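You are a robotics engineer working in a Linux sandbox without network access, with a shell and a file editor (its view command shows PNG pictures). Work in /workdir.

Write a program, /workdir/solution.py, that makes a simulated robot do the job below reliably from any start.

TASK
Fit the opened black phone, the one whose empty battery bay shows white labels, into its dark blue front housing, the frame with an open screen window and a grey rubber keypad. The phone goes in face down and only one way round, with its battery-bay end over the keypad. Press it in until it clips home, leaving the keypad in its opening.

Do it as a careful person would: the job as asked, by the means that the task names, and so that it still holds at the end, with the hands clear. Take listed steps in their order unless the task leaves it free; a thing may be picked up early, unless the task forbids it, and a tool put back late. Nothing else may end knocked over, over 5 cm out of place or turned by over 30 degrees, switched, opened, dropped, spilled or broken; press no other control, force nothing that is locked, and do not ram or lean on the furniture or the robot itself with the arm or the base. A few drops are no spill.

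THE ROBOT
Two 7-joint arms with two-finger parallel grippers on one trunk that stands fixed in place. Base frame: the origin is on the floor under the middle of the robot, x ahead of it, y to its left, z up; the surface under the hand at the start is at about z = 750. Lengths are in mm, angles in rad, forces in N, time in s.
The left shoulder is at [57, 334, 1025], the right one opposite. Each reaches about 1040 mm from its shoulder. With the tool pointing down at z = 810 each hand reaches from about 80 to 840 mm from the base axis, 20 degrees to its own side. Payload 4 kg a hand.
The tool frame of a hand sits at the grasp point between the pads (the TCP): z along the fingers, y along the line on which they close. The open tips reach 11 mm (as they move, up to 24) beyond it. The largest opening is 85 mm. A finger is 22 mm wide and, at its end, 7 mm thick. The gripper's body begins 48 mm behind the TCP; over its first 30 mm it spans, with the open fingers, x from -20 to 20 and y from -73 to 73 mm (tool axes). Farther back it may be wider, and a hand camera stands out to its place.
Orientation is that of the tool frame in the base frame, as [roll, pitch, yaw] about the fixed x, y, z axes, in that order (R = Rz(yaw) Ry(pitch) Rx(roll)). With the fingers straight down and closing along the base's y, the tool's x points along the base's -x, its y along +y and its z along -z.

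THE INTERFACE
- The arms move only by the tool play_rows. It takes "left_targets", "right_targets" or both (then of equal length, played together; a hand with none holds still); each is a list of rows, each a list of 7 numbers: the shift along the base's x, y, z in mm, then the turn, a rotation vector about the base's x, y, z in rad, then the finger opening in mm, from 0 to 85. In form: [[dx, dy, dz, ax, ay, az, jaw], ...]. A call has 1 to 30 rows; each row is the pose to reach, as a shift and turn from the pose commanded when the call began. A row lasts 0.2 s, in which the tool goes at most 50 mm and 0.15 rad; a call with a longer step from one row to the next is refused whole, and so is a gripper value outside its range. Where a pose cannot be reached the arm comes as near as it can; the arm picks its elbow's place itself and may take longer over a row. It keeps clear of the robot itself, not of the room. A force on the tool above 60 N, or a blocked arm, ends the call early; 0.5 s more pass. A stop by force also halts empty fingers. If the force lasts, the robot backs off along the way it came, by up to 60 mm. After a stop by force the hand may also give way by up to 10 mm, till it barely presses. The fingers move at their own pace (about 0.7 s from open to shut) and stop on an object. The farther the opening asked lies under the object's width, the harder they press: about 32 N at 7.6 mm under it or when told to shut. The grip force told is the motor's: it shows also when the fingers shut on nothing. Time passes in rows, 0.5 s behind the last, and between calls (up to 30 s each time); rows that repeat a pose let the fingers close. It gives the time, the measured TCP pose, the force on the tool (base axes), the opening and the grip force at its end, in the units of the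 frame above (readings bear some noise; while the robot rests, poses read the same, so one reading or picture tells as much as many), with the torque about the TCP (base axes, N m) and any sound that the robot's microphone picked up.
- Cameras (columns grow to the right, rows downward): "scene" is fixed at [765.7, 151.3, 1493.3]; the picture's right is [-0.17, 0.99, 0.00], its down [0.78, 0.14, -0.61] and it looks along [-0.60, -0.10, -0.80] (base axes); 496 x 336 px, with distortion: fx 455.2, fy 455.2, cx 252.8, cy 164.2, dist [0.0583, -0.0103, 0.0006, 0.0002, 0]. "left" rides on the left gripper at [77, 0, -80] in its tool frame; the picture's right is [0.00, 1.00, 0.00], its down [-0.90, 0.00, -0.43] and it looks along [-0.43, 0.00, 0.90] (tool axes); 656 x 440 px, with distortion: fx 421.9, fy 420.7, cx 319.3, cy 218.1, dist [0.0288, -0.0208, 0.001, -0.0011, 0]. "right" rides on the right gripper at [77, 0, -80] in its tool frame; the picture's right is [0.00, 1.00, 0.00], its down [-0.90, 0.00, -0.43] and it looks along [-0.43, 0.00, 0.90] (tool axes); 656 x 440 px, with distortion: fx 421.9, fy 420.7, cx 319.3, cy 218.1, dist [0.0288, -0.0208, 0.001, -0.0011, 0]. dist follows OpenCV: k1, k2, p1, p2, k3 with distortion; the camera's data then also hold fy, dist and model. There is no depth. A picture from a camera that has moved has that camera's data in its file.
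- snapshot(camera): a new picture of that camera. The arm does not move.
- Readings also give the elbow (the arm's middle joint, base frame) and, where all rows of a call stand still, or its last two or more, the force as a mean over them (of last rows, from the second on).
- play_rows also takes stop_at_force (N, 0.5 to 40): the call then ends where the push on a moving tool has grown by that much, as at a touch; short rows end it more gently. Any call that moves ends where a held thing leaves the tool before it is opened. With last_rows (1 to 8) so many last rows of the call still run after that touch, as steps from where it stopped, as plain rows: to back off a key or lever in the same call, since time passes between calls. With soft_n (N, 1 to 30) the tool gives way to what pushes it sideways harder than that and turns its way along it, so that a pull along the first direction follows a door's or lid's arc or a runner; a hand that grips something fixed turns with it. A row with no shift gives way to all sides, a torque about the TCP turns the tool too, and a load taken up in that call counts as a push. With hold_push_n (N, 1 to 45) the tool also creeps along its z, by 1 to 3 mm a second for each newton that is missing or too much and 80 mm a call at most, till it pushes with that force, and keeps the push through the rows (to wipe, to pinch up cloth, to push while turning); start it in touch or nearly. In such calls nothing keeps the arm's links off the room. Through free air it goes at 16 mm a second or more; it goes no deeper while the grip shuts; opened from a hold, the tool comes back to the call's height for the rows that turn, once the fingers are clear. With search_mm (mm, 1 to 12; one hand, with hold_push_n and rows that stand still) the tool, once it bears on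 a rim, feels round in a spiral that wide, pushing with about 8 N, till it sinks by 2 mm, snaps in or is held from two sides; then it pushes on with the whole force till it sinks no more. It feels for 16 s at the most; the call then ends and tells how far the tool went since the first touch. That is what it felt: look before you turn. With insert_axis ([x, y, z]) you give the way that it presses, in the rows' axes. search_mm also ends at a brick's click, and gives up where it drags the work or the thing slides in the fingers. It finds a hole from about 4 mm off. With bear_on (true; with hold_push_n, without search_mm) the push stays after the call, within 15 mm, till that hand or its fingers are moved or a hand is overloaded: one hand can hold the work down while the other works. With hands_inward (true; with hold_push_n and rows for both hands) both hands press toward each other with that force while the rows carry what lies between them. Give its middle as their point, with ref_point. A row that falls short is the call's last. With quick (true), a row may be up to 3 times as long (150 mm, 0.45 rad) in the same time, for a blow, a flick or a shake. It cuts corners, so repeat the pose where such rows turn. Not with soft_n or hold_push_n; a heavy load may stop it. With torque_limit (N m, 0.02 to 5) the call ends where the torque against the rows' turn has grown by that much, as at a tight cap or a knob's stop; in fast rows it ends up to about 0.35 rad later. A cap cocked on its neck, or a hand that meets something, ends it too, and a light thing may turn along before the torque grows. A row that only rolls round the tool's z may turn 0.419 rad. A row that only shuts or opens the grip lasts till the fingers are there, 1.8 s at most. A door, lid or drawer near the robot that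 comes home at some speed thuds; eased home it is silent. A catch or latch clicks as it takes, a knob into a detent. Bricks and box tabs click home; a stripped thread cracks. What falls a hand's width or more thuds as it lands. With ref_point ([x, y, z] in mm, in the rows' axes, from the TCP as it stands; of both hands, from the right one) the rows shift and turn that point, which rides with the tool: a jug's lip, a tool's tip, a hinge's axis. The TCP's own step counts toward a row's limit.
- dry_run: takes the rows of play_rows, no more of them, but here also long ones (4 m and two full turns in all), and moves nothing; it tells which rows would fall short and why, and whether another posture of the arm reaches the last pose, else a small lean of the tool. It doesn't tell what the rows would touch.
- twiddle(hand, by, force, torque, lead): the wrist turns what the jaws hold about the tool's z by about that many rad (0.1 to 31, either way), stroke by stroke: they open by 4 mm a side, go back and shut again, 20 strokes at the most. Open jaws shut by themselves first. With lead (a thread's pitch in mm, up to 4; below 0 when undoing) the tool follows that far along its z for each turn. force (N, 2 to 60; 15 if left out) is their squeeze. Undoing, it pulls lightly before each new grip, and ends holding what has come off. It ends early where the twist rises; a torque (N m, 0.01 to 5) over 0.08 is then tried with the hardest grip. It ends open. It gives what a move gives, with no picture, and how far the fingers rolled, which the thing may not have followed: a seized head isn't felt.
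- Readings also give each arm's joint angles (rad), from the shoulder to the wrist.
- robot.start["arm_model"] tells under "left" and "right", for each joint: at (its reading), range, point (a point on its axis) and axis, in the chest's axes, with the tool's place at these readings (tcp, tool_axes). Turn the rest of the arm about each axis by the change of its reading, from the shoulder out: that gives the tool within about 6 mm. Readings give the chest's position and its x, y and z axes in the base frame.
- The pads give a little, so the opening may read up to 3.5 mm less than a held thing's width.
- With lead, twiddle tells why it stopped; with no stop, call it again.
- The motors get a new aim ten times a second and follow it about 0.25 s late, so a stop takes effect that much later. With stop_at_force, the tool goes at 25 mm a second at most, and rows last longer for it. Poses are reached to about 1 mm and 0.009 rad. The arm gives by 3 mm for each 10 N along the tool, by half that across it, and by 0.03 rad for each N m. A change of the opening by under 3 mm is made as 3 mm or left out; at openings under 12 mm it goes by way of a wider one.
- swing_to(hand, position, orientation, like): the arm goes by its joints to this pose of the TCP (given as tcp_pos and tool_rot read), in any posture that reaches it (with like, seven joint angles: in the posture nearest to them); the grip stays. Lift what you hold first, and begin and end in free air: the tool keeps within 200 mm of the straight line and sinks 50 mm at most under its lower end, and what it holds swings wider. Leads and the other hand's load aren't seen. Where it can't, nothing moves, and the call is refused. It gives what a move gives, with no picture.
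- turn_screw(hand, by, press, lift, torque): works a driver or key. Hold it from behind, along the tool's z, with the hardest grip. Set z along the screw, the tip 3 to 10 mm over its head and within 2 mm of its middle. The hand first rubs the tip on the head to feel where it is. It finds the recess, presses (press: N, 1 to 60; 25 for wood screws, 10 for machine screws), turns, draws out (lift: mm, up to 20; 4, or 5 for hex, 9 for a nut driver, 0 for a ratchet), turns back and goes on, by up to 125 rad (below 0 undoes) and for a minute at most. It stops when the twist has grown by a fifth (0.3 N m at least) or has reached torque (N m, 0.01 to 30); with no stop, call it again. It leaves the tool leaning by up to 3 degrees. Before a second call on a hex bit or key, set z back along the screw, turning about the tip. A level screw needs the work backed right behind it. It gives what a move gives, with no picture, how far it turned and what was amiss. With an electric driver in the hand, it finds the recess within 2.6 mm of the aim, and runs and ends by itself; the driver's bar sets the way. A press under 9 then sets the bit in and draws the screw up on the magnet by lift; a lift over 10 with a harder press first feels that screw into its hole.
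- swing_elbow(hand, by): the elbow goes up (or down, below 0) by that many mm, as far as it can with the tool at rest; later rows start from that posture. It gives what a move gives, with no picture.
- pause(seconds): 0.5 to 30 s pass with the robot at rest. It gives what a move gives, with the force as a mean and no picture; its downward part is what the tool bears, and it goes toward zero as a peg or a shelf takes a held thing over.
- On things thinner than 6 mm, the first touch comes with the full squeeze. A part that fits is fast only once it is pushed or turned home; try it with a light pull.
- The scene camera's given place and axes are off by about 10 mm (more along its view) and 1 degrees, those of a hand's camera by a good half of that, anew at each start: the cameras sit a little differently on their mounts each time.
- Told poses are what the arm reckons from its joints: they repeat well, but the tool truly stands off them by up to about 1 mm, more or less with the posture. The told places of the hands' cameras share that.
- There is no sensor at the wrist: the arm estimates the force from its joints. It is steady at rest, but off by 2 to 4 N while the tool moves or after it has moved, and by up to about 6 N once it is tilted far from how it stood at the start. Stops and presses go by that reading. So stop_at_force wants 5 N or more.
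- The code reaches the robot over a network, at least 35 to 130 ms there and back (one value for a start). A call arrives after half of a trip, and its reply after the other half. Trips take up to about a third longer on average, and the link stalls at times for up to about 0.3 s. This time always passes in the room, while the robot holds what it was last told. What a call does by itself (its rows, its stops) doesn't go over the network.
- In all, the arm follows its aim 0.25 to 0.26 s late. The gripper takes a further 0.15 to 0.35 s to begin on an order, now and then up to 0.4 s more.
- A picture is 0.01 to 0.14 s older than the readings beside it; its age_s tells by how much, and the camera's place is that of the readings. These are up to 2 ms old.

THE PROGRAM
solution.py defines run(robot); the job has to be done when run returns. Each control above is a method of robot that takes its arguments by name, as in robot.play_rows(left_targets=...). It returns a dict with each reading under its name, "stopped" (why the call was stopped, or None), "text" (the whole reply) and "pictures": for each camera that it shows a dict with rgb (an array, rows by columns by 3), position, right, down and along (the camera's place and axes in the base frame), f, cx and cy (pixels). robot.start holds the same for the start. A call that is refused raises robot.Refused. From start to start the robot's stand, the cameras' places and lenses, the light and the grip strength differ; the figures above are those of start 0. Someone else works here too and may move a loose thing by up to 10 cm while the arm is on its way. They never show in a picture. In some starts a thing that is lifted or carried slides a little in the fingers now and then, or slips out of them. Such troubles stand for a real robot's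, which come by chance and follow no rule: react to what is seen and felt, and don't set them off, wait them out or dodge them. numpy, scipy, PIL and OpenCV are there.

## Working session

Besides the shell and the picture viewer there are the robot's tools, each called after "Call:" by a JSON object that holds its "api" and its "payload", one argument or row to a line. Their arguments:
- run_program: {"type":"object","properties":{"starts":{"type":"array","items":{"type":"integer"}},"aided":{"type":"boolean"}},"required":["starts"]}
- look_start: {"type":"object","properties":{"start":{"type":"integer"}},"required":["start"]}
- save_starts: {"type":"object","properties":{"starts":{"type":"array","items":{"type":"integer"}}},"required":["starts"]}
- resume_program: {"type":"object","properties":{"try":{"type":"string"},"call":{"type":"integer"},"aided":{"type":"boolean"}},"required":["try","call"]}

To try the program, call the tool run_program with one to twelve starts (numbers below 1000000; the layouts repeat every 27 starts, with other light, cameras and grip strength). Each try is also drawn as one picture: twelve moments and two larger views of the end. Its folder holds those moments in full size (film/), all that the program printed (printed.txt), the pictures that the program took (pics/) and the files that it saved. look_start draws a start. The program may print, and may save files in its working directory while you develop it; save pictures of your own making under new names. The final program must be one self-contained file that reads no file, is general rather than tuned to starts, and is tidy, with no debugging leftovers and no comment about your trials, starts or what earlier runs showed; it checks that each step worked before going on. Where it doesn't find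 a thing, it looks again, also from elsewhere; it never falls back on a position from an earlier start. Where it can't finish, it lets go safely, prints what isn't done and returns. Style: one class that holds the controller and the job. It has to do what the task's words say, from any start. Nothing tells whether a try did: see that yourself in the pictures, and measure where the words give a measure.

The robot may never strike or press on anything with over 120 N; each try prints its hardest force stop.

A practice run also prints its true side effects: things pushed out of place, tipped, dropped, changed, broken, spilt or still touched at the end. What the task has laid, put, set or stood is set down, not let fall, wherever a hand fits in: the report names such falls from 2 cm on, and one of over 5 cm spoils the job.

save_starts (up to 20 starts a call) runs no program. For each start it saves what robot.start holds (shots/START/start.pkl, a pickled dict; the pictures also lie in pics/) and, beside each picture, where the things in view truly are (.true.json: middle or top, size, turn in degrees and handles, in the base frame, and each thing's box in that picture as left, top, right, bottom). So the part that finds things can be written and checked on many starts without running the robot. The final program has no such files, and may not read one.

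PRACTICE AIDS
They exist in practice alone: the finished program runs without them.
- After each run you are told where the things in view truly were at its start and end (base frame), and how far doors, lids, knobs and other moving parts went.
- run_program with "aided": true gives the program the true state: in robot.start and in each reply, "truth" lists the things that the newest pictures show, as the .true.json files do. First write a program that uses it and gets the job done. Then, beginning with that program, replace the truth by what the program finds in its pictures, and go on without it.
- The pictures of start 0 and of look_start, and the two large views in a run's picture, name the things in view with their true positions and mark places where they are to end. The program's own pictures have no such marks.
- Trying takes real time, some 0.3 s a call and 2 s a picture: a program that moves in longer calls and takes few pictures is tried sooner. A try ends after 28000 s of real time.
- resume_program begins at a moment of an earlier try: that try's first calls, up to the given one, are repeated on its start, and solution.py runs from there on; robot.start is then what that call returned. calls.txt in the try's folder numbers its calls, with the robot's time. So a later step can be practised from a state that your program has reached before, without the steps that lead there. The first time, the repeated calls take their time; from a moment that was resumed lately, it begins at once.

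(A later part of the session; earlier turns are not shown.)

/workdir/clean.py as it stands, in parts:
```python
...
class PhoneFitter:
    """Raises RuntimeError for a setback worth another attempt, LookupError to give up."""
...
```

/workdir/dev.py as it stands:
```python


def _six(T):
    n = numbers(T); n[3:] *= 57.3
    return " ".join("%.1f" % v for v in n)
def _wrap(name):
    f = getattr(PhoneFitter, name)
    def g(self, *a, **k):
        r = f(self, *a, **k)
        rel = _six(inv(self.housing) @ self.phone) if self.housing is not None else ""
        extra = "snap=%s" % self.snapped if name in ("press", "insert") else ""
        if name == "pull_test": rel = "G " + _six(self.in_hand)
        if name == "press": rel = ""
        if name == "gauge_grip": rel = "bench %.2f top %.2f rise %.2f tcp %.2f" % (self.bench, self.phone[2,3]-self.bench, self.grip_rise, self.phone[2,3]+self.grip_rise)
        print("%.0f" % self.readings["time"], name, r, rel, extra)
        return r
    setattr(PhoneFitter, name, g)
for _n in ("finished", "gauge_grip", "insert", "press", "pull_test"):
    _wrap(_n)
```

Call:
{"api": "run_program", "payload": {
  "starts": [5,101,102,103,104,105,106,107]
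}}

```text
start 5: the program ran to its end; ended at 74 s after 68 calls; force stops 0; side effects: none; picture: runs/013_start5/film.png
truly, at the start (base frame, mm): phone front housing middle [410.0, 90.0, 754.0], turned 90.0 degrees; hot air station plug middle [510.0, 300.0, 783.0], turned 90.0 degrees; hot air station middle [545.0, -316.0, 817.0], turned -90.0 degrees; hot air handpiece middle [584.0, -238.0, 795.0], turned -180.0 degrees; hot air heat knob middle [469.0, -302.0, 808.0], turned to -0.0 degrees (shut -120.0, open 120.0); red screwdriver middle [536.0, -88.0, 756.0], turned 98.0 degrees; yellow screwdriver middle [513.0, -78.0, 756.0], turned 87.0 degrees; hot air switch middle [474.0, -345.0, 807.0], turned to 12.0 degrees (shut 12.0, open -12.0); charging hub plug middle [510.0, 397.0, 783.0], turned 90.0 degrees; hot air cradle middle [593.0, -238.0, 780.0], turned 90.0 degrees; grey phone battery middle [545.0, 150.0, 753.0], turned 172.0 degrees; board brush middle [625.0, -70.0, 758.0], turned 94.0 degrees; rubber keypad middle [441.0, 90.0, 751.0], turned 90.0 degrees; opened keypad phone middle [410.0, -50.0, 756.0], turned 90.0 degrees; blue phone battery middle [605.0, 125.0, 753.0], turned -160.0 degrees; hot air station flex middle [513.0, 68.0, 757.0]
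truly, at the end (base frame, mm): phone front housing middle [410.0, 89.0, 754.0], turned 90.0 degrees; opened keypad phone middle [411.0, 89.0, 759.0], turned 90.0 degrees; rubber keypad middle [441.0, 89.0, 751.0], turned 90.0 degrees; hot air station flex middle [513.0, 68.0, 757.0]; parts tray middle [550.0, 45.0, 759.0], turned 92.0 degrees; grey phone battery middle [545.0, 150.0, 753.0], turned 172.0 degrees; blue phone battery middle [605.0, 125.0, 753.0], turned -160.0 degrees; yellow screwdriver middle [513.0, -78.0, 756.0], turned 87.0 degrees; hot air station plug middle [510.0, 300.0, 783.0], turned 90.0 degrees; black phone charger middle [510.0, 494.0, 792.0], turned 90.0 degrees; charging hub plug middle [510.0, 397.0, 783.0], turned 90.0 degrees; red screwdriver middle [536.0, -88.0, 756.0], turned 98.0 degrees; board brush middle [625.0, -70.0, 758.0], turned 94.0 degrees; green flux lid middle [698.0, 28.0, 771.0], turned -100.0 degrees; cream socket adaptor middle [739.0, 183.0, 841.0], turned 80.0 degrees; board shield middle [695.0, -80.0, 752.0], turned 93.0 degrees
truly, parts that move: hot air heat knob turns from -120 (shut) to 120 (open) degrees: -0 at the start, -0 to -0 on the way, -0 at the end; hot air switch turns from 12 (shut) to -12 (open) degrees: 12 at the start, 12 to 12 on the way, 12 at the end
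31 finished False -0.7 -139.7 10.8 -1.4 -0.1 -0.0 
40 gauge_grip None bench 748.41 top 10.47 rise 18.48 tcp 777.36 
58 insert True -1.4 1.4 14.0 -0.0 0.0 0.1 snap=False
61 press None  snap=True
65 pull_test True G 0.8 0.5 -18.1 0.7 -0.1 0.3 
73 finished True 0.1 -0.9 14.3 -0.2 0.4 0.1 
The phone is clipped into its housing.

start 101: the program ran to its end; ended at 94 s after 84 calls; force stops 0; side effects: none; picture: runs/013_start101/film.png
truly, at the start (base frame, mm): phone front housing middle [410.0, 90.0, 754.0], turned 90.0 degrees; hot air station middle [545.0, -316.0, 817.0], turned -90.0 degrees; hot air heat knob middle [469.0, -302.0, 808.0], turned to -0.0 degrees (shut -120.0, open 120.0); hot air handpiece middle [584.0, -238.0, 795.0], turned -180.0 degrees; hot air switch middle [474.0, -345.0, 807.0], turned to 12.0 degrees (shut 12.0, open -12.0); red screwdriver middle [536.0, -88.0, 756.0], turned 98.0 degrees; hot air cradle middle [593.0, -238.0, 780.0], turned 90.0 degrees; yellow screwdriver middle [513.0, -78.0, 756.0], turned 87.0 degrees; hot air station plug middle [510.0, 300.0, 783.0], turned 90.0 degrees; grey phone battery middle [545.0, 150.0, 753.0], turned 172.0 degrees; board brush middle [625.0, -70.0, 758.0], turned 94.0 degrees; hot air station flex middle [513.0, 68.0, 757.0]; blue phone battery middle [605.0, 125.0, 753.0], turned -160.0 degrees; opened keypad phone middle [410.0, -50.0, 756.0], turned 90.0 degrees; rubber keypad middle [441.0, 90.0, 751.0], turned 90.0 degrees; cream socket adaptor middle [739.0, 183.0, 841.0], turned 80.0 degrees
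truly, at the end (base frame, mm): phone front housing middle [411.0, 90.0, 754.0], turned 90.0 degrees; opened keypad phone middle [411.0, 90.0, 759.0], turned 90.0 degrees; rubber keypad middle [441.0, 90.0, 751.0], turned 90.0 degrees; hot air station flex middle [513.0, 68.0, 757.0]; parts tray middle [550.0, 45.0, 759.0], turned 92.0 degrees; grey phone battery middle [545.0, 150.0, 753.0], turned 172.0 degrees; blue phone battery middle [605.0, 125.0, 753.0], turned -160.0 degrees; hot air station plug middle [510.0, 300.0, 783.0], turned 90.0 degrees; yellow screwdriver middle [513.0, -78.0, 756.0], turned 87.0 degrees; charging hub plug middle [510.0, 397.0, 783.0], turned 90.0 degrees; red screwdriver middle [536.0, -88.0, 756.0], turned 98.0 degrees; board brush middle [625.0, -70.0, 758.0], turned 94.0 degrees; green flux lid middle [698.0, 28.0, 771.0], turned -100.0 degrees; flux jar middle [698.0, 28.0, 762.0], turned -100.0 degrees; cream socket adaptor middle [739.0, 183.0, 841.0], turned 80.0 degrees; board shield middle [695.0, -80.0, 752.0], turned 93.0 degrees
truly, parts that move: hot air heat knob turns from -120 (shut) to 120 (open) degrees: -0 at the start, -0 to -0 on the way, -0 at the end; hot air switch turns from 12 (shut) to -12 (open) degrees: 12 at the start, 12 to 12 on the way, 12 at the end
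34 finished False -0.5 -140.0 10.4 -1.2 -0.2 -0.0 
43 gauge_grip None bench 749.03 top 10.77 rise 18.07 tcp 777.87 
Trying again: the phone slipped out of the fingers.
57 finished False 0.2 -82.5 10.7 -1.4 -0.1 2.6 
76 insert True -1.7 1.2 13.9 0.0 -0.1 0.2 snap=False
79 press None  snap=True
84 pull_test True G -0.6 -0.2 -18.6 0.3 0.1 -0.1 
92 finished True 0.1 0.1 13.6 0.1 -0.2 0.1 
The phone is clipped into its housing.

start 102: the program ran to its end; ended at 90 s after 80 calls; force stops 0; side effects: none; picture: runs/013_start102/film.png
truly, at the start (base frame, mm): phone front housing middle [410.0, 40.0, 754.0], turned 90.0 degrees; hot air station plug middle [510.0, 250.0, 783.0], turned 90.0 degrees; hot air heat knob middle [469.0, -352.0, 808.0], turned to -0.0 degrees (shut -120.0, open 120.0); hot air station middle [545.0, -366.0, 817.0], turned -90.0 degrees; hot air handpiece middle [584.0, -288.0, 795.0], turned -180.0 degrees; hot air switch middle [474.0, -395.0, 807.0], turned to 12.0 degrees (shut 12.0, open -12.0); grey phone battery middle [545.0, 100.0, 753.0], turned 172.0 degrees; charging hub plug middle [510.0, 347.0, 783.0], turned 90.0 degrees; cream socket adaptor middle [739.0, 133.0, 841.0], turned 80.0 degrees; yellow screwdriver middle [513.0, -128.0, 756.0], turned 87.0 degrees; red screwdriver middle [536.0, -138.0, 756.0], turned 98.0 degrees; blue phone battery middle [605.0, 75.0, 753.0], turned -160.0 degrees; hot air cradle middle [593.0, -288.0, 780.0], turned 90.0 degrees; hot air station flex middle [513.0, 18.0, 757.0]; rubber keypad middle [441.0, 40.0, 751.0], turned 90.0 degrees; steel power unit middle [730.0, 211.0, 786.0], turned 107.0 degrees
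truly, at the end (base frame, mm): phone front housing middle [410.0, 41.0, 754.0], turned 90.0 degrees; opened keypad phone middle [411.0, 41.0, 759.0], turned 90.0 degrees; rubber keypad middle [441.0, 41.0, 751.0], turned 90.0 degrees; hot air station flex middle [513.0, 18.0, 757.0]; parts tray middle [550.0, -5.0, 759.0], turned 92.0 degrees; grey phone battery middle [545.0, 100.0, 753.0], turned 172.0 degrees; blue phone battery middle [605.0, 75.0, 753.0], turned -160.0 degrees; hot air station plug middle [510.0, 250.0, 783.0], turned 90.0 degrees; yellow screwdriver middle [513.0, -128.0, 756.0], turned 87.0 degrees; black phone charger middle [510.0, 444.0, 792.0], turned 90.0 degrees; red screwdriver middle [536.0, -138.0, 756.0], turned 98.0 degrees; charging hub plug middle [510.0, 347.0, 783.0], turned 90.0 degrees; soldering station plug middle [510.0, 541.0, 783.0], turned 90.0 degrees; board brush middle [625.0, -120.0, 758.0], turned 94.0 degrees; green flux lid middle [698.0, -22.0, 771.0], turned -100.0 degrees; flux jar middle [698.0, -22.0, 762.0], turned -100.0 degrees
truly, parts that move: hot air heat knob turns from -120 (shut) to 120 (open) degrees: -0 at the start, -0 to -0 on the way, -0 at the end; hot air switch turns from 12 (shut) to -12 (open) degrees: 12 at the start, 12 to 12 on the way, 12 at the end
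32 finished False 0.7 -140.0 10.7 -1.1 0.0 0.0 
40 gauge_grip None bench 748.88 top 10.64 rise 18.12 tcp 777.64 
Trying again: the phone slipped out of the fingers.
62 finished False -0.7 -3.6 13.6 -0.2 0.2 0.3 
77 press None  snap=False
80 pull_test True G 0.3 0.2 -17.5 0.2 -0.0 -0.1 
89 finished True 0.2 0.7 13.8 -0.1 0.1 -0.4 
The phone is clipped into its housing.

start 103: the program ran to its end; ended at 79 s after 68 calls; force stops 0; side effects: none; picture: runs/013_start103/film.png
truly, at the start (base frame, mm): phone front housing middle [410.0, 90.0, 754.0], turned 90.0 degrees; hot air station plug middle [510.0, 300.0, 783.0], turned 90.0 degrees; cream socket adaptor middle [739.0, 183.0, 841.0], turned 80.0 degrees; hot air handpiece middle [584.0, -238.0, 795.0], turned -180.0 degrees; grey phone battery middle [545.0, 150.0, 753.0], turned 172.0 degrees; red screwdriver middle [536.0, -88.0, 756.0], turned 98.0 degrees; yellow screwdriver middle [513.0, -78.0, 756.0], turned 87.0 degrees; steel power unit middle [730.0, 262.0, 786.0], turned 107.0 degrees; blue phone battery middle [605.0, 125.0, 753.0], turned -160.0 degrees; hot air station middle [545.0, -316.0, 817.0], turned -90.0 degrees; hot air heat knob middle [469.0, -302.0, 808.0], turned to -0.0 degrees (shut -120.0, open 120.0); hot air cradle middle [593.0, -238.0, 780.0], turned 90.0 degrees; board brush middle [625.0, -70.0, 758.0], turned 94.0 degrees; charging hub plug middle [510.0, 397.0, 783.0], turned 90.0 degrees; hot air station flex middle [513.0, 68.0, 757.0]; opened keypad phone middle [410.0, -50.0, 756.0], turned 90.0 degrees
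truly, at the end (base frame, mm): phone front housing middle [410.0, 90.0, 754.0], turned 90.0 degrees; opened keypad phone middle [411.0, 90.0, 759.0], turned 90.0 degrees; hot air station flex middle [513.0, 68.0, 757.0]; parts tray middle [550.0, 45.0, 759.0], turned 92.0 degrees; grey phone battery middle [545.0, 150.0, 753.0], turned 172.0 degrees; blue phone battery middle [605.0, 125.0, 753.0], turned -160.0 degrees; hot air station plug middle [510.0, 300.0, 783.0], turned 90.0 degrees; yellow screwdriver middle [513.0, -78.0, 756.0], turned 87.0 degrees; black phone charger middle [510.0, 494.0, 792.0], turned 90.0 degrees; charging hub plug middle [510.0, 397.0, 783.0], turned 90.0 degrees; red screwdriver middle [536.0, -88.0, 756.0], turned 98.0 degrees; board brush middle [625.0, -70.0, 758.0], turned 94.0 degrees; soldering station plug middle [510.0, 591.0, 783.0], turned 90.0 degrees; green flux lid middle [698.0, 28.0, 771.0], turned -100.0 degrees; flux jar middle [698.0, 28.0, 762.0], turned -100.0 degrees; cream socket adaptor middle [739.0, 183.0, 841.0], turned 80.0 degrees
truly, parts that move: hot air heat knob turns from -120 (shut) to 120 (open) degrees: -0 at the start, -0 to -0 on the way, -0 at the end
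34 finished False -0.2 -140.2 10.8 -1.4 0.2 -0.1 
43 gauge_grip None bench 748.79 top 10.68 rise 18.40 tcp 777.87 
62 insert True -1.4 1.4 14.0 -0.3 0.4 0.1 snap=False
66 press None  snap=True
69 pull_test True G -0.1 0.1 -18.6 -0.1 -0.4 -0.0 
77 finished True 0.5 -0.5 13.7 -0.2 0.0 0.0 
The phone is clipped into its housing.

start 104: the program ran to its end; ended at 76 s after 67 calls; force stops 0; side effects: none; picture: runs/013_start104/film.png
truly, at the start (base frame, mm): phone front housing middle [410.0, 40.0, 754.0], turned 90.0 degrees; hot air station plug middle [510.0, 250.0, 783.0], turned 90.0 degrees; hot air station middle [545.0, -366.0, 817.0], turned -90.0 degrees; charging hub plug middle [510.0, 347.0, 783.0], turned 90.0 degrees; hot air heat knob middle [469.0, -352.0, 808.0], turned to -0.0 degrees (shut -120.0, open 120.0); hot air switch middle [474.0, -395.0, 807.0], turned to 12.0 degrees (shut 12.0, open -12.0); steel power unit middle [730.0, 212.0, 786.0], turned 107.0 degrees; cream socket adaptor middle [739.0, 133.0, 841.0], turned 80.0 degrees; hot air handpiece middle [584.0, -288.0, 795.0], turned -180.0 degrees; grey phone battery middle [545.0, 100.0, 753.0], turned 172.0 degrees; black phone charger middle [510.0, 444.0, 792.0], turned 90.0 degrees; blue phone battery middle [605.0, 75.0, 753.0], turned -160.0 degrees; hot air cradle middle [593.0, -288.0, 780.0], turned 90.0 degrees; lilac smartphone middle [775.0, 349.0, 754.0], turned 86.0 degrees; hot air station flex middle [513.0, 18.0, 757.0]; red screwdriver middle [536.0, -138.0, 756.0], turned 98.0 degrees
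truly, at the end (base frame, mm): phone front housing middle [410.0, 40.0, 754.0], turned 90.0 degrees; opened keypad phone middle [410.0, 40.0, 759.0], turned 90.0 degrees; hot air station flex middle [513.0, 18.0, 757.0]; parts tray middle [550.0, -5.0, 759.0], turned 92.0 degrees; grey phone battery middle [545.0, 100.0, 753.0], turned 172.0 degrees; blue phone battery middle [605.0, 75.0, 753.0], turned -160.0 degrees; hot air station plug middle [510.0, 250.0, 783.0], turned 90.0 degrees; yellow screwdriver middle [513.0, -128.0, 756.0], turned 87.0 degrees; black phone charger middle [510.0, 444.0, 792.0], turned 90.0 degrees; red screwdriver middle [536.0, -138.0, 756.0], turned 98.0 degrees; charging hub plug middle [510.0, 347.0, 783.0], turned 90.0 degrees; soldering station plug middle [510.0, 541.0, 783.0], turned 90.0 degrees; board brush middle [625.0, -120.0, 758.0], turned 94.0 degrees; green flux lid middle [698.0, -22.0, 771.0], turned -100.0 degrees; flux jar middle [698.0, -22.0, 762.0], turned -100.0 degrees; cream socket adaptor middle [739.0, 133.0, 841.0], turned 80.0 degrees
truly, parts that move: hot air heat knob turns from -120 (shut) to 120 (open) degrees: -0 at the start, -0 to -0 on the way, -0 at the end; hot air switch turns from 12 (shut) to -12 (open) degrees: 12 at the start, 12 to 12 on the way, 12 at the end; meter stand turns from 74 (shut) to 0 (open) degrees: 0 at the start, 0 to 0 on the way, 0 at the end
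33 finished False -0.0 -139.8 10.8 -1.2 0.2 -0.0 
42 gauge_grip None bench 749.06 top 10.63 rise 17.83 tcp 777.53 
60 insert True -1.1 1.0 14.2 -0.1 -0.1 0.1 snap=False
63 press None  snap=True
67 pull_test True G 0.2 -0.3 -17.5 0.3 0.3 0.2 
74 finished True -0.5 0.4 14.0 -0.1 0.4 0.0 
The phone is clipped into its housing.

start 105: the program ran to its end; ended at 79 s after 68 calls; force stops 0; side effects: none; picture: runs/013_start105/film.png
truly, at the start (base frame, mm): phone front housing middle [410.0, 90.0, 754.0], turned 90.0 degrees; hot air station plug middle [510.0, 300.0, 783.0], turned 90.0 degrees; hot air station middle [545.0, -316.0, 817.0], turned -90.0 degrees; hot air heat knob middle [469.0, -302.0, 808.0], turned to -0.0 degrees (shut -120.0, open 120.0); hot air handpiece middle [584.0, -238.0, 795.0], turned -180.0 degrees; charging hub plug middle [510.0, 397.0, 783.0], turned 90.0 degrees; hot air switch middle [474.0, -345.0, 807.0], turned to 12.0 degrees (shut 12.0, open -12.0); grey phone battery middle [545.0, 150.0, 753.0], turned 172.0 degrees; hot air cradle middle [593.0, -238.0, 780.0], turned 90.0 degrees; red screwdriver middle [536.0, -88.0, 756.0], turned 98.0 degrees; yellow screwdriver middle [513.0, -78.0, 756.0], turned 87.0 degrees; cream socket adaptor middle [739.0, 183.0, 841.0], turned 80.0 degrees; steel power unit middle [730.0, 261.0, 786.0], turned 107.0 degrees; blue phone battery middle [605.0, 125.0, 753.0], turned -160.0 degrees; board brush middle [625.0, -70.0, 758.0], turned 94.0 degrees; hot air station flex middle [513.0, 68.0, 757.0]
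truly, at the end (base frame, mm): phone front housing middle [410.0, 90.0, 754.0], turned 90.0 degrees; opened keypad phone middle [411.0, 90.0, 759.0], turned 90.0 degrees; rubber keypad middle [441.0, 90.0, 751.0], turned 90.0 degrees; hot air station flex middle [513.0, 68.0, 757.0]; parts tray middle [550.0, 45.0, 759.0], turned 92.0 degrees; grey phone battery middle [545.0, 150.0, 753.0], turned 172.0 degrees; blue phone battery middle [605.0, 125.0, 753.0], turned -160.0 degrees; hot air station plug middle [510.0, 300.0, 783.0], turned 90.0 degrees; yellow screwdriver middle [513.0, -78.0, 756.0], turned 87.0 degrees; charging hub plug middle [510.0, 397.0, 783.0], turned 90.0 degrees; red screwdriver middle [536.0, -88.0, 756.0], turned 98.0 degrees; board brush middle [625.0, -70.0, 758.0], turned 94.0 degrees; green flux lid middle [698.0, 28.0, 771.0], turned -100.0 degrees; flux jar middle [698.0, 28.0, 762.0], turned -100.0 degrees; cream socket adaptor middle [739.0, 183.0, 841.0], turned 80.0 degrees; board shield middle [695.0, -80.0, 752.0], turned 93.0 degrees
truly, parts that move: hot air heat knob turns from -120 (shut) to 120 (open) degrees: -0 at the start, -0 to -0 on the way, -0 at the end; hot air switch turns from 12 (shut) to -12 (open) degrees: 12 at the start, 12 to 12 on the way, 12 at the end
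33 finished False -0.4 -139.8 10.6 -1.2 -0.0 0.0 
42 gauge_grip None bench 748.56 top 10.34 rise 18.14 tcp 777.04 
61 insert True -1.4 1.2 14.0 -0.1 -0.1 -0.3 snap=False
65 press None  snap=True
69 pull_test True G 0.5 -0.2 -18.1 0.3 0.0 0.1 
77 finished True 0.4 -0.3 13.5 0.1 -0.0 0.3 
The phone is clipped into its housing.

start 106: the program ran to its end; ended at 77 s after 70 calls; force stops 0; side effects: none; picture: runs/013_start106/film.png
truly, at the start (base frame, mm): phone front housing middle [410.0, 90.0, 754.0], turned 90.0 degrees; hot air handpiece middle [584.0, -238.0, 795.0], turned -180.0 degrees; hot air station middle [545.0, -316.0, 817.0], turned -90.0 degrees; hot air heat knob middle [469.0, -302.0, 808.0], turned to -0.0 degrees (shut -120.0, open 120.0); red screwdriver middle [536.0, -88.0, 756.0], turned 98.0 degrees; yellow screwdriver middle [513.0, -78.0, 756.0], turned 87.0 degrees; hot air cradle middle [593.0, -238.0, 780.0], turned 90.0 degrees; hot air switch middle [474.0, -345.0, 807.0], turned to 12.0 degrees (shut 12.0, open -12.0); board brush middle [625.0, -70.0, 758.0], turned 94.0 degrees; hot air station plug middle [510.0, 300.0, 783.0], turned 90.0 degrees; opened keypad phone middle [410.0, -50.0, 756.0], turned 90.0 degrees; loudspeaker module middle [705.0, -155.0, 752.0], turned 140.0 degrees; cracked phone shell middle [702.0, -115.0, 753.0], turned 91.0 degrees; board shield middle [695.0, -80.0, 752.0], turned 93.0 degrees; grey phone battery middle [545.0, 150.0, 753.0], turned 172.0 degrees; parts tray middle [550.0, 45.0, 759.0], turned 92.0 degrees
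truly, at the end (base frame, mm): phone front housing middle [411.0, 90.0, 754.0], turned 90.0 degrees; opened keypad phone middle [412.0, 90.0, 759.0], turned 90.0 degrees; rubber keypad middle [442.0, 90.0, 751.0], turned 90.0 degrees; hot air station flex middle [513.0, 68.0, 757.0]; parts tray middle [550.0, 45.0, 759.0], turned 92.0 degrees; grey phone battery middle [545.0, 150.0, 753.0], turned 172.0 degrees; blue phone battery middle [605.0, 125.0, 753.0], turned -160.0 degrees; hot air station plug middle [510.0, 300.0, 783.0], turned 90.0 degrees; yellow screwdriver middle [513.0, -78.0, 756.0], turned 87.0 degrees; black phone charger middle [510.0, 494.0, 792.0], turned 90.0 degrees; charging hub plug middle [510.0, 397.0, 783.0], turned 90.0 degrees; red screwdriver middle [536.0, -88.0, 756.0], turned 98.0 degrees; board brush middle [625.0, -70.0, 758.0], turned 94.0 degrees; green flux lid middle [698.0, 28.0, 771.0], turned -100.0 degrees; flux jar middle [698.0, 28.0, 762.0], turned -100.0 degrees; cream socket adaptor middle [739.0, 183.0, 841.0], turned 80.0 degrees
truly, parts that move: hot air heat knob turns from -120 (shut) to 120 (open) degrees: -0 at the start, -0 to -0 on the way, -0 at the end; hot air switch turns from 12 (shut) to -12 (open) degrees: 12 at the start, 12 to 12 on the way, 12 at the end
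33 finished False 1.0 -139.7 10.9 -1.3 0.1 0.0 
41 gauge_grip None bench 747.05 top 10.96 rise 19.04 tcp 777.05 
60 insert True -1.5 1.9 13.8 -0.0 0.2 -0.0 snap=False
63 press None  snap=True
67 pull_test True G 0.9 0.8 -18.8 -0.1 0.1 -0.1 
76 finished True 0.9 0.2 13.7 -0.0 0.2 -0.0 
The phone is clipped into its housing.

start 107: the program ran to its end; ended at 92 s after 82 calls; force stops 0; side effects: none; picture: runs/013_start107/film.png
truly, at the start (base frame, mm): phone front housing middle [410.0, 90.0, 754.0], turned 90.0 degrees; hot air handpiece middle [584.0, -238.0, 795.0], turned -180.0 degrees; hot air station middle [545.0, -316.0, 817.0], turned -90.0 degrees; hot air heat knob middle [469.0, -302.0, 808.0], turned to -0.0 degrees (shut -120.0, open 120.0); red screwdriver middle [536.0, -88.0, 756.0], turned 98.0 degrees; yellow screwdriver middle [513.0, -78.0, 756.0], turned 87.0 degrees; hot air cradle middle [593.0, -238.0, 780.0], turned 90.0 degrees; hot air switch middle [474.0, -345.0, 807.0], turned to 12.0 degrees (shut 12.0, open -12.0); board brush middle [625.0, -70.0, 758.0], turned 94.0 degrees; hot air station plug middle [510.0, 300.0, 783.0], turned 90.0 degrees; opened keypad phone middle [410.0, -50.0, 756.0], turned 90.0 degrees; loudspeaker module middle [705.0, -155.0, 752.0], turned 140.0 degrees; cracked phone shell middle [702.0, -115.0, 753.0], turned 91.0 degrees; board shield middle [695.0, -80.0, 752.0], turned 93.0 degrees; charging hub plug middle [510.0, 397.0, 783.0], turned 90.0 degrees; parts tray middle [550.0, 45.0, 759.0], turned 92.0 degrees
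truly, at the end (base frame, mm): phone front housing middle [410.0, 90.0, 754.0], turned 90.0 degrees; opened keypad phone middle [411.0, 90.0, 759.0], turned 90.0 degrees; rubber keypad middle [442.0, 90.0, 751.0], turned 90.0 degrees; hot air station flex middle [513.0, 68.0, 757.0]; parts tray middle [550.0, 45.0, 759.0], turned 92.0 degrees; grey phone battery middle [545.0, 150.0, 753.0], turned 172.0 degrees; blue phone battery middle [605.0, 125.0, 753.0], turned -160.0 degrees; hot air station plug middle [510.0, 300.0, 783.0], turned 90.0 degrees; yellow screwdriver middle [513.0, -78.0, 756.0], turned 87.0 degrees; black phone charger middle [510.0, 494.0, 792.0], turned 90.0 degrees; charging hub plug middle [510.0, 397.0, 783.0], turned 90.0 degrees; red screwdriver middle [536.0, -88.0, 756.0], turned 98.0 degrees; board brush middle [625.0, -70.0, 758.0], turned 94.0 degrees; soldering station plug middle [510.0, 591.0, 783.0], turned 90.0 degrees; green flux lid middle [698.0, 28.0, 771.0], turned -100.0 degrees; flux jar middle [698.0, 28.0, 762.0], turned -100.0 degrees
truly, parts that move: hot air heat knob turns from -120 (shut) to 120 (open) degrees: -0 at the start, -0 to -0 on the way, -0 at the end; hot air switch turns from 12 (shut) to -12 (open) degrees: 12 at the start, 12 to 12 on the way, 12 at the end
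33 finished False -0.9 -140.1 11.0 -1.2 -0.0 -0.0 
42 gauge_grip None bench 750.60 top 10.87 rise 16.49 tcp 777.96 
Trying again: the phone slipped out of the fingers.
55 finished False -0.7 -138.2 11.1 -1.2 -0.1 -2.0 
75 insert True -1.7 1.4 13.7 0.1 0.1 0.4 snap=False
78 press None  snap=True
82 pull_test True G -0.4 -0.3 -16.8 -0.3 -0.2 0.3 
90 finished True 0.4 -0.3 14.1 0.2 0.0 -0.2 
The phone is clipped into its housing.
```

```bash
cd /workdir; sed -n 36,82p runs/013_start102/calls.txt | cut -c1-260
```

```text
36 40.9 s play_rows
37 42.0 s pause
38 42.0 s snapshot
39 43.6 s play_rows
40 45.8 s play_rows
41 46.8 s pause
42 46.9 s snapshot
43 48.3 s play_rows
44 49.5 s play_rows
45 50.5 s pause
46 50.6 s snapshot
47 51.8 s play_rows
48 52.9 s pause
49 52.9 s snapshot
50 57.0 s play_rows
51 58.9 s play_rows
52 59.7 s play_rows
53 60.4 s play_rows
54 61.3 s play_rows
55 62.4 s pause
56 62.4 s snapshot
57 63.5 s play_rows
58 64.5 s pause
59 64.6 s snapshot
60 66.0 s play_rows
61 68.2 s play_rows
62 69.2 s pause
63 69.4 s snapshot
64 71.7 s play_rows
65 73.8 s play_rows
66 76.0 s play_rows
67 77.1 s play_rows
68 78.3 s play_rows
69 79.5 s play_rows
70 80.5 s pause
71 80.6 s snapshot
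72 81.6 s play_rows
73 82.4 s play_rows
74 83.7 s play_rows
75 85.7 s play_rows
76 86.6 s play_rows
77 87.5 s play_rows
78 88.6 s pause
79 88.6 s snapshot
80 90.0 s play_rows
```

View /workdir/runs/013_start102/film.png

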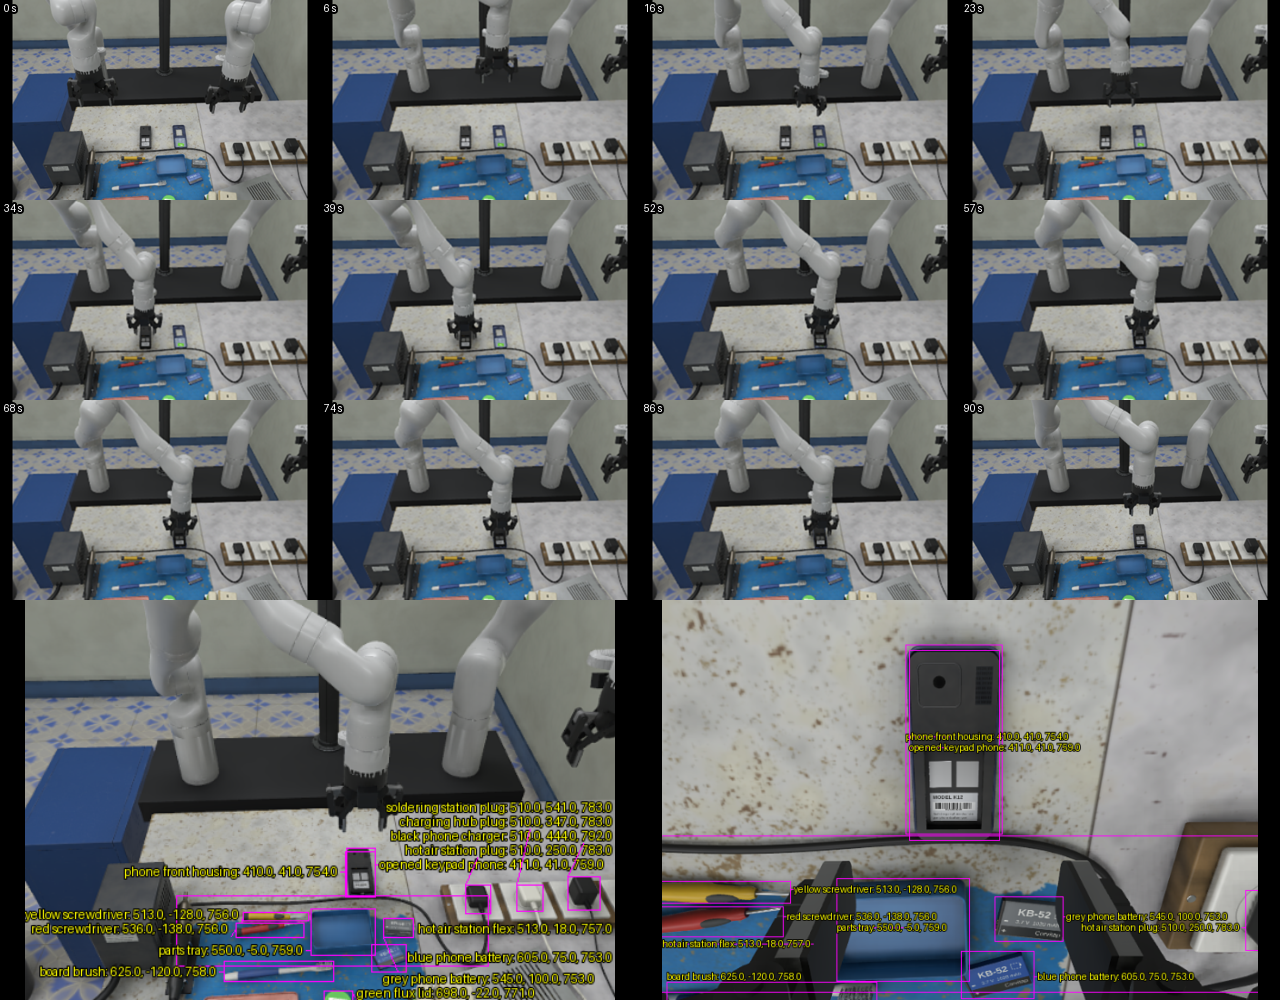

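```bash
cd /workdir; cat >> dev.py <<'E'
_note = PhoneFitter.note
def _n2(self, reply):
    if reply.get("heard") or reply.get("stopped"):
        print("   t=%.0f heard=%s stopped=%s z=%.1f w=%.1f" % (reply["time"], reply.get("heard"), str(reply.get("stopped"))[:70], reply["right_tcp_pos"][2], reply["right_grip_width"]))
    _note(self, reply)
PhoneFitter.note = _n2
E
cat clean.py dev.py > solution.py; python -c "import solution"
```

```text
(no output)
```

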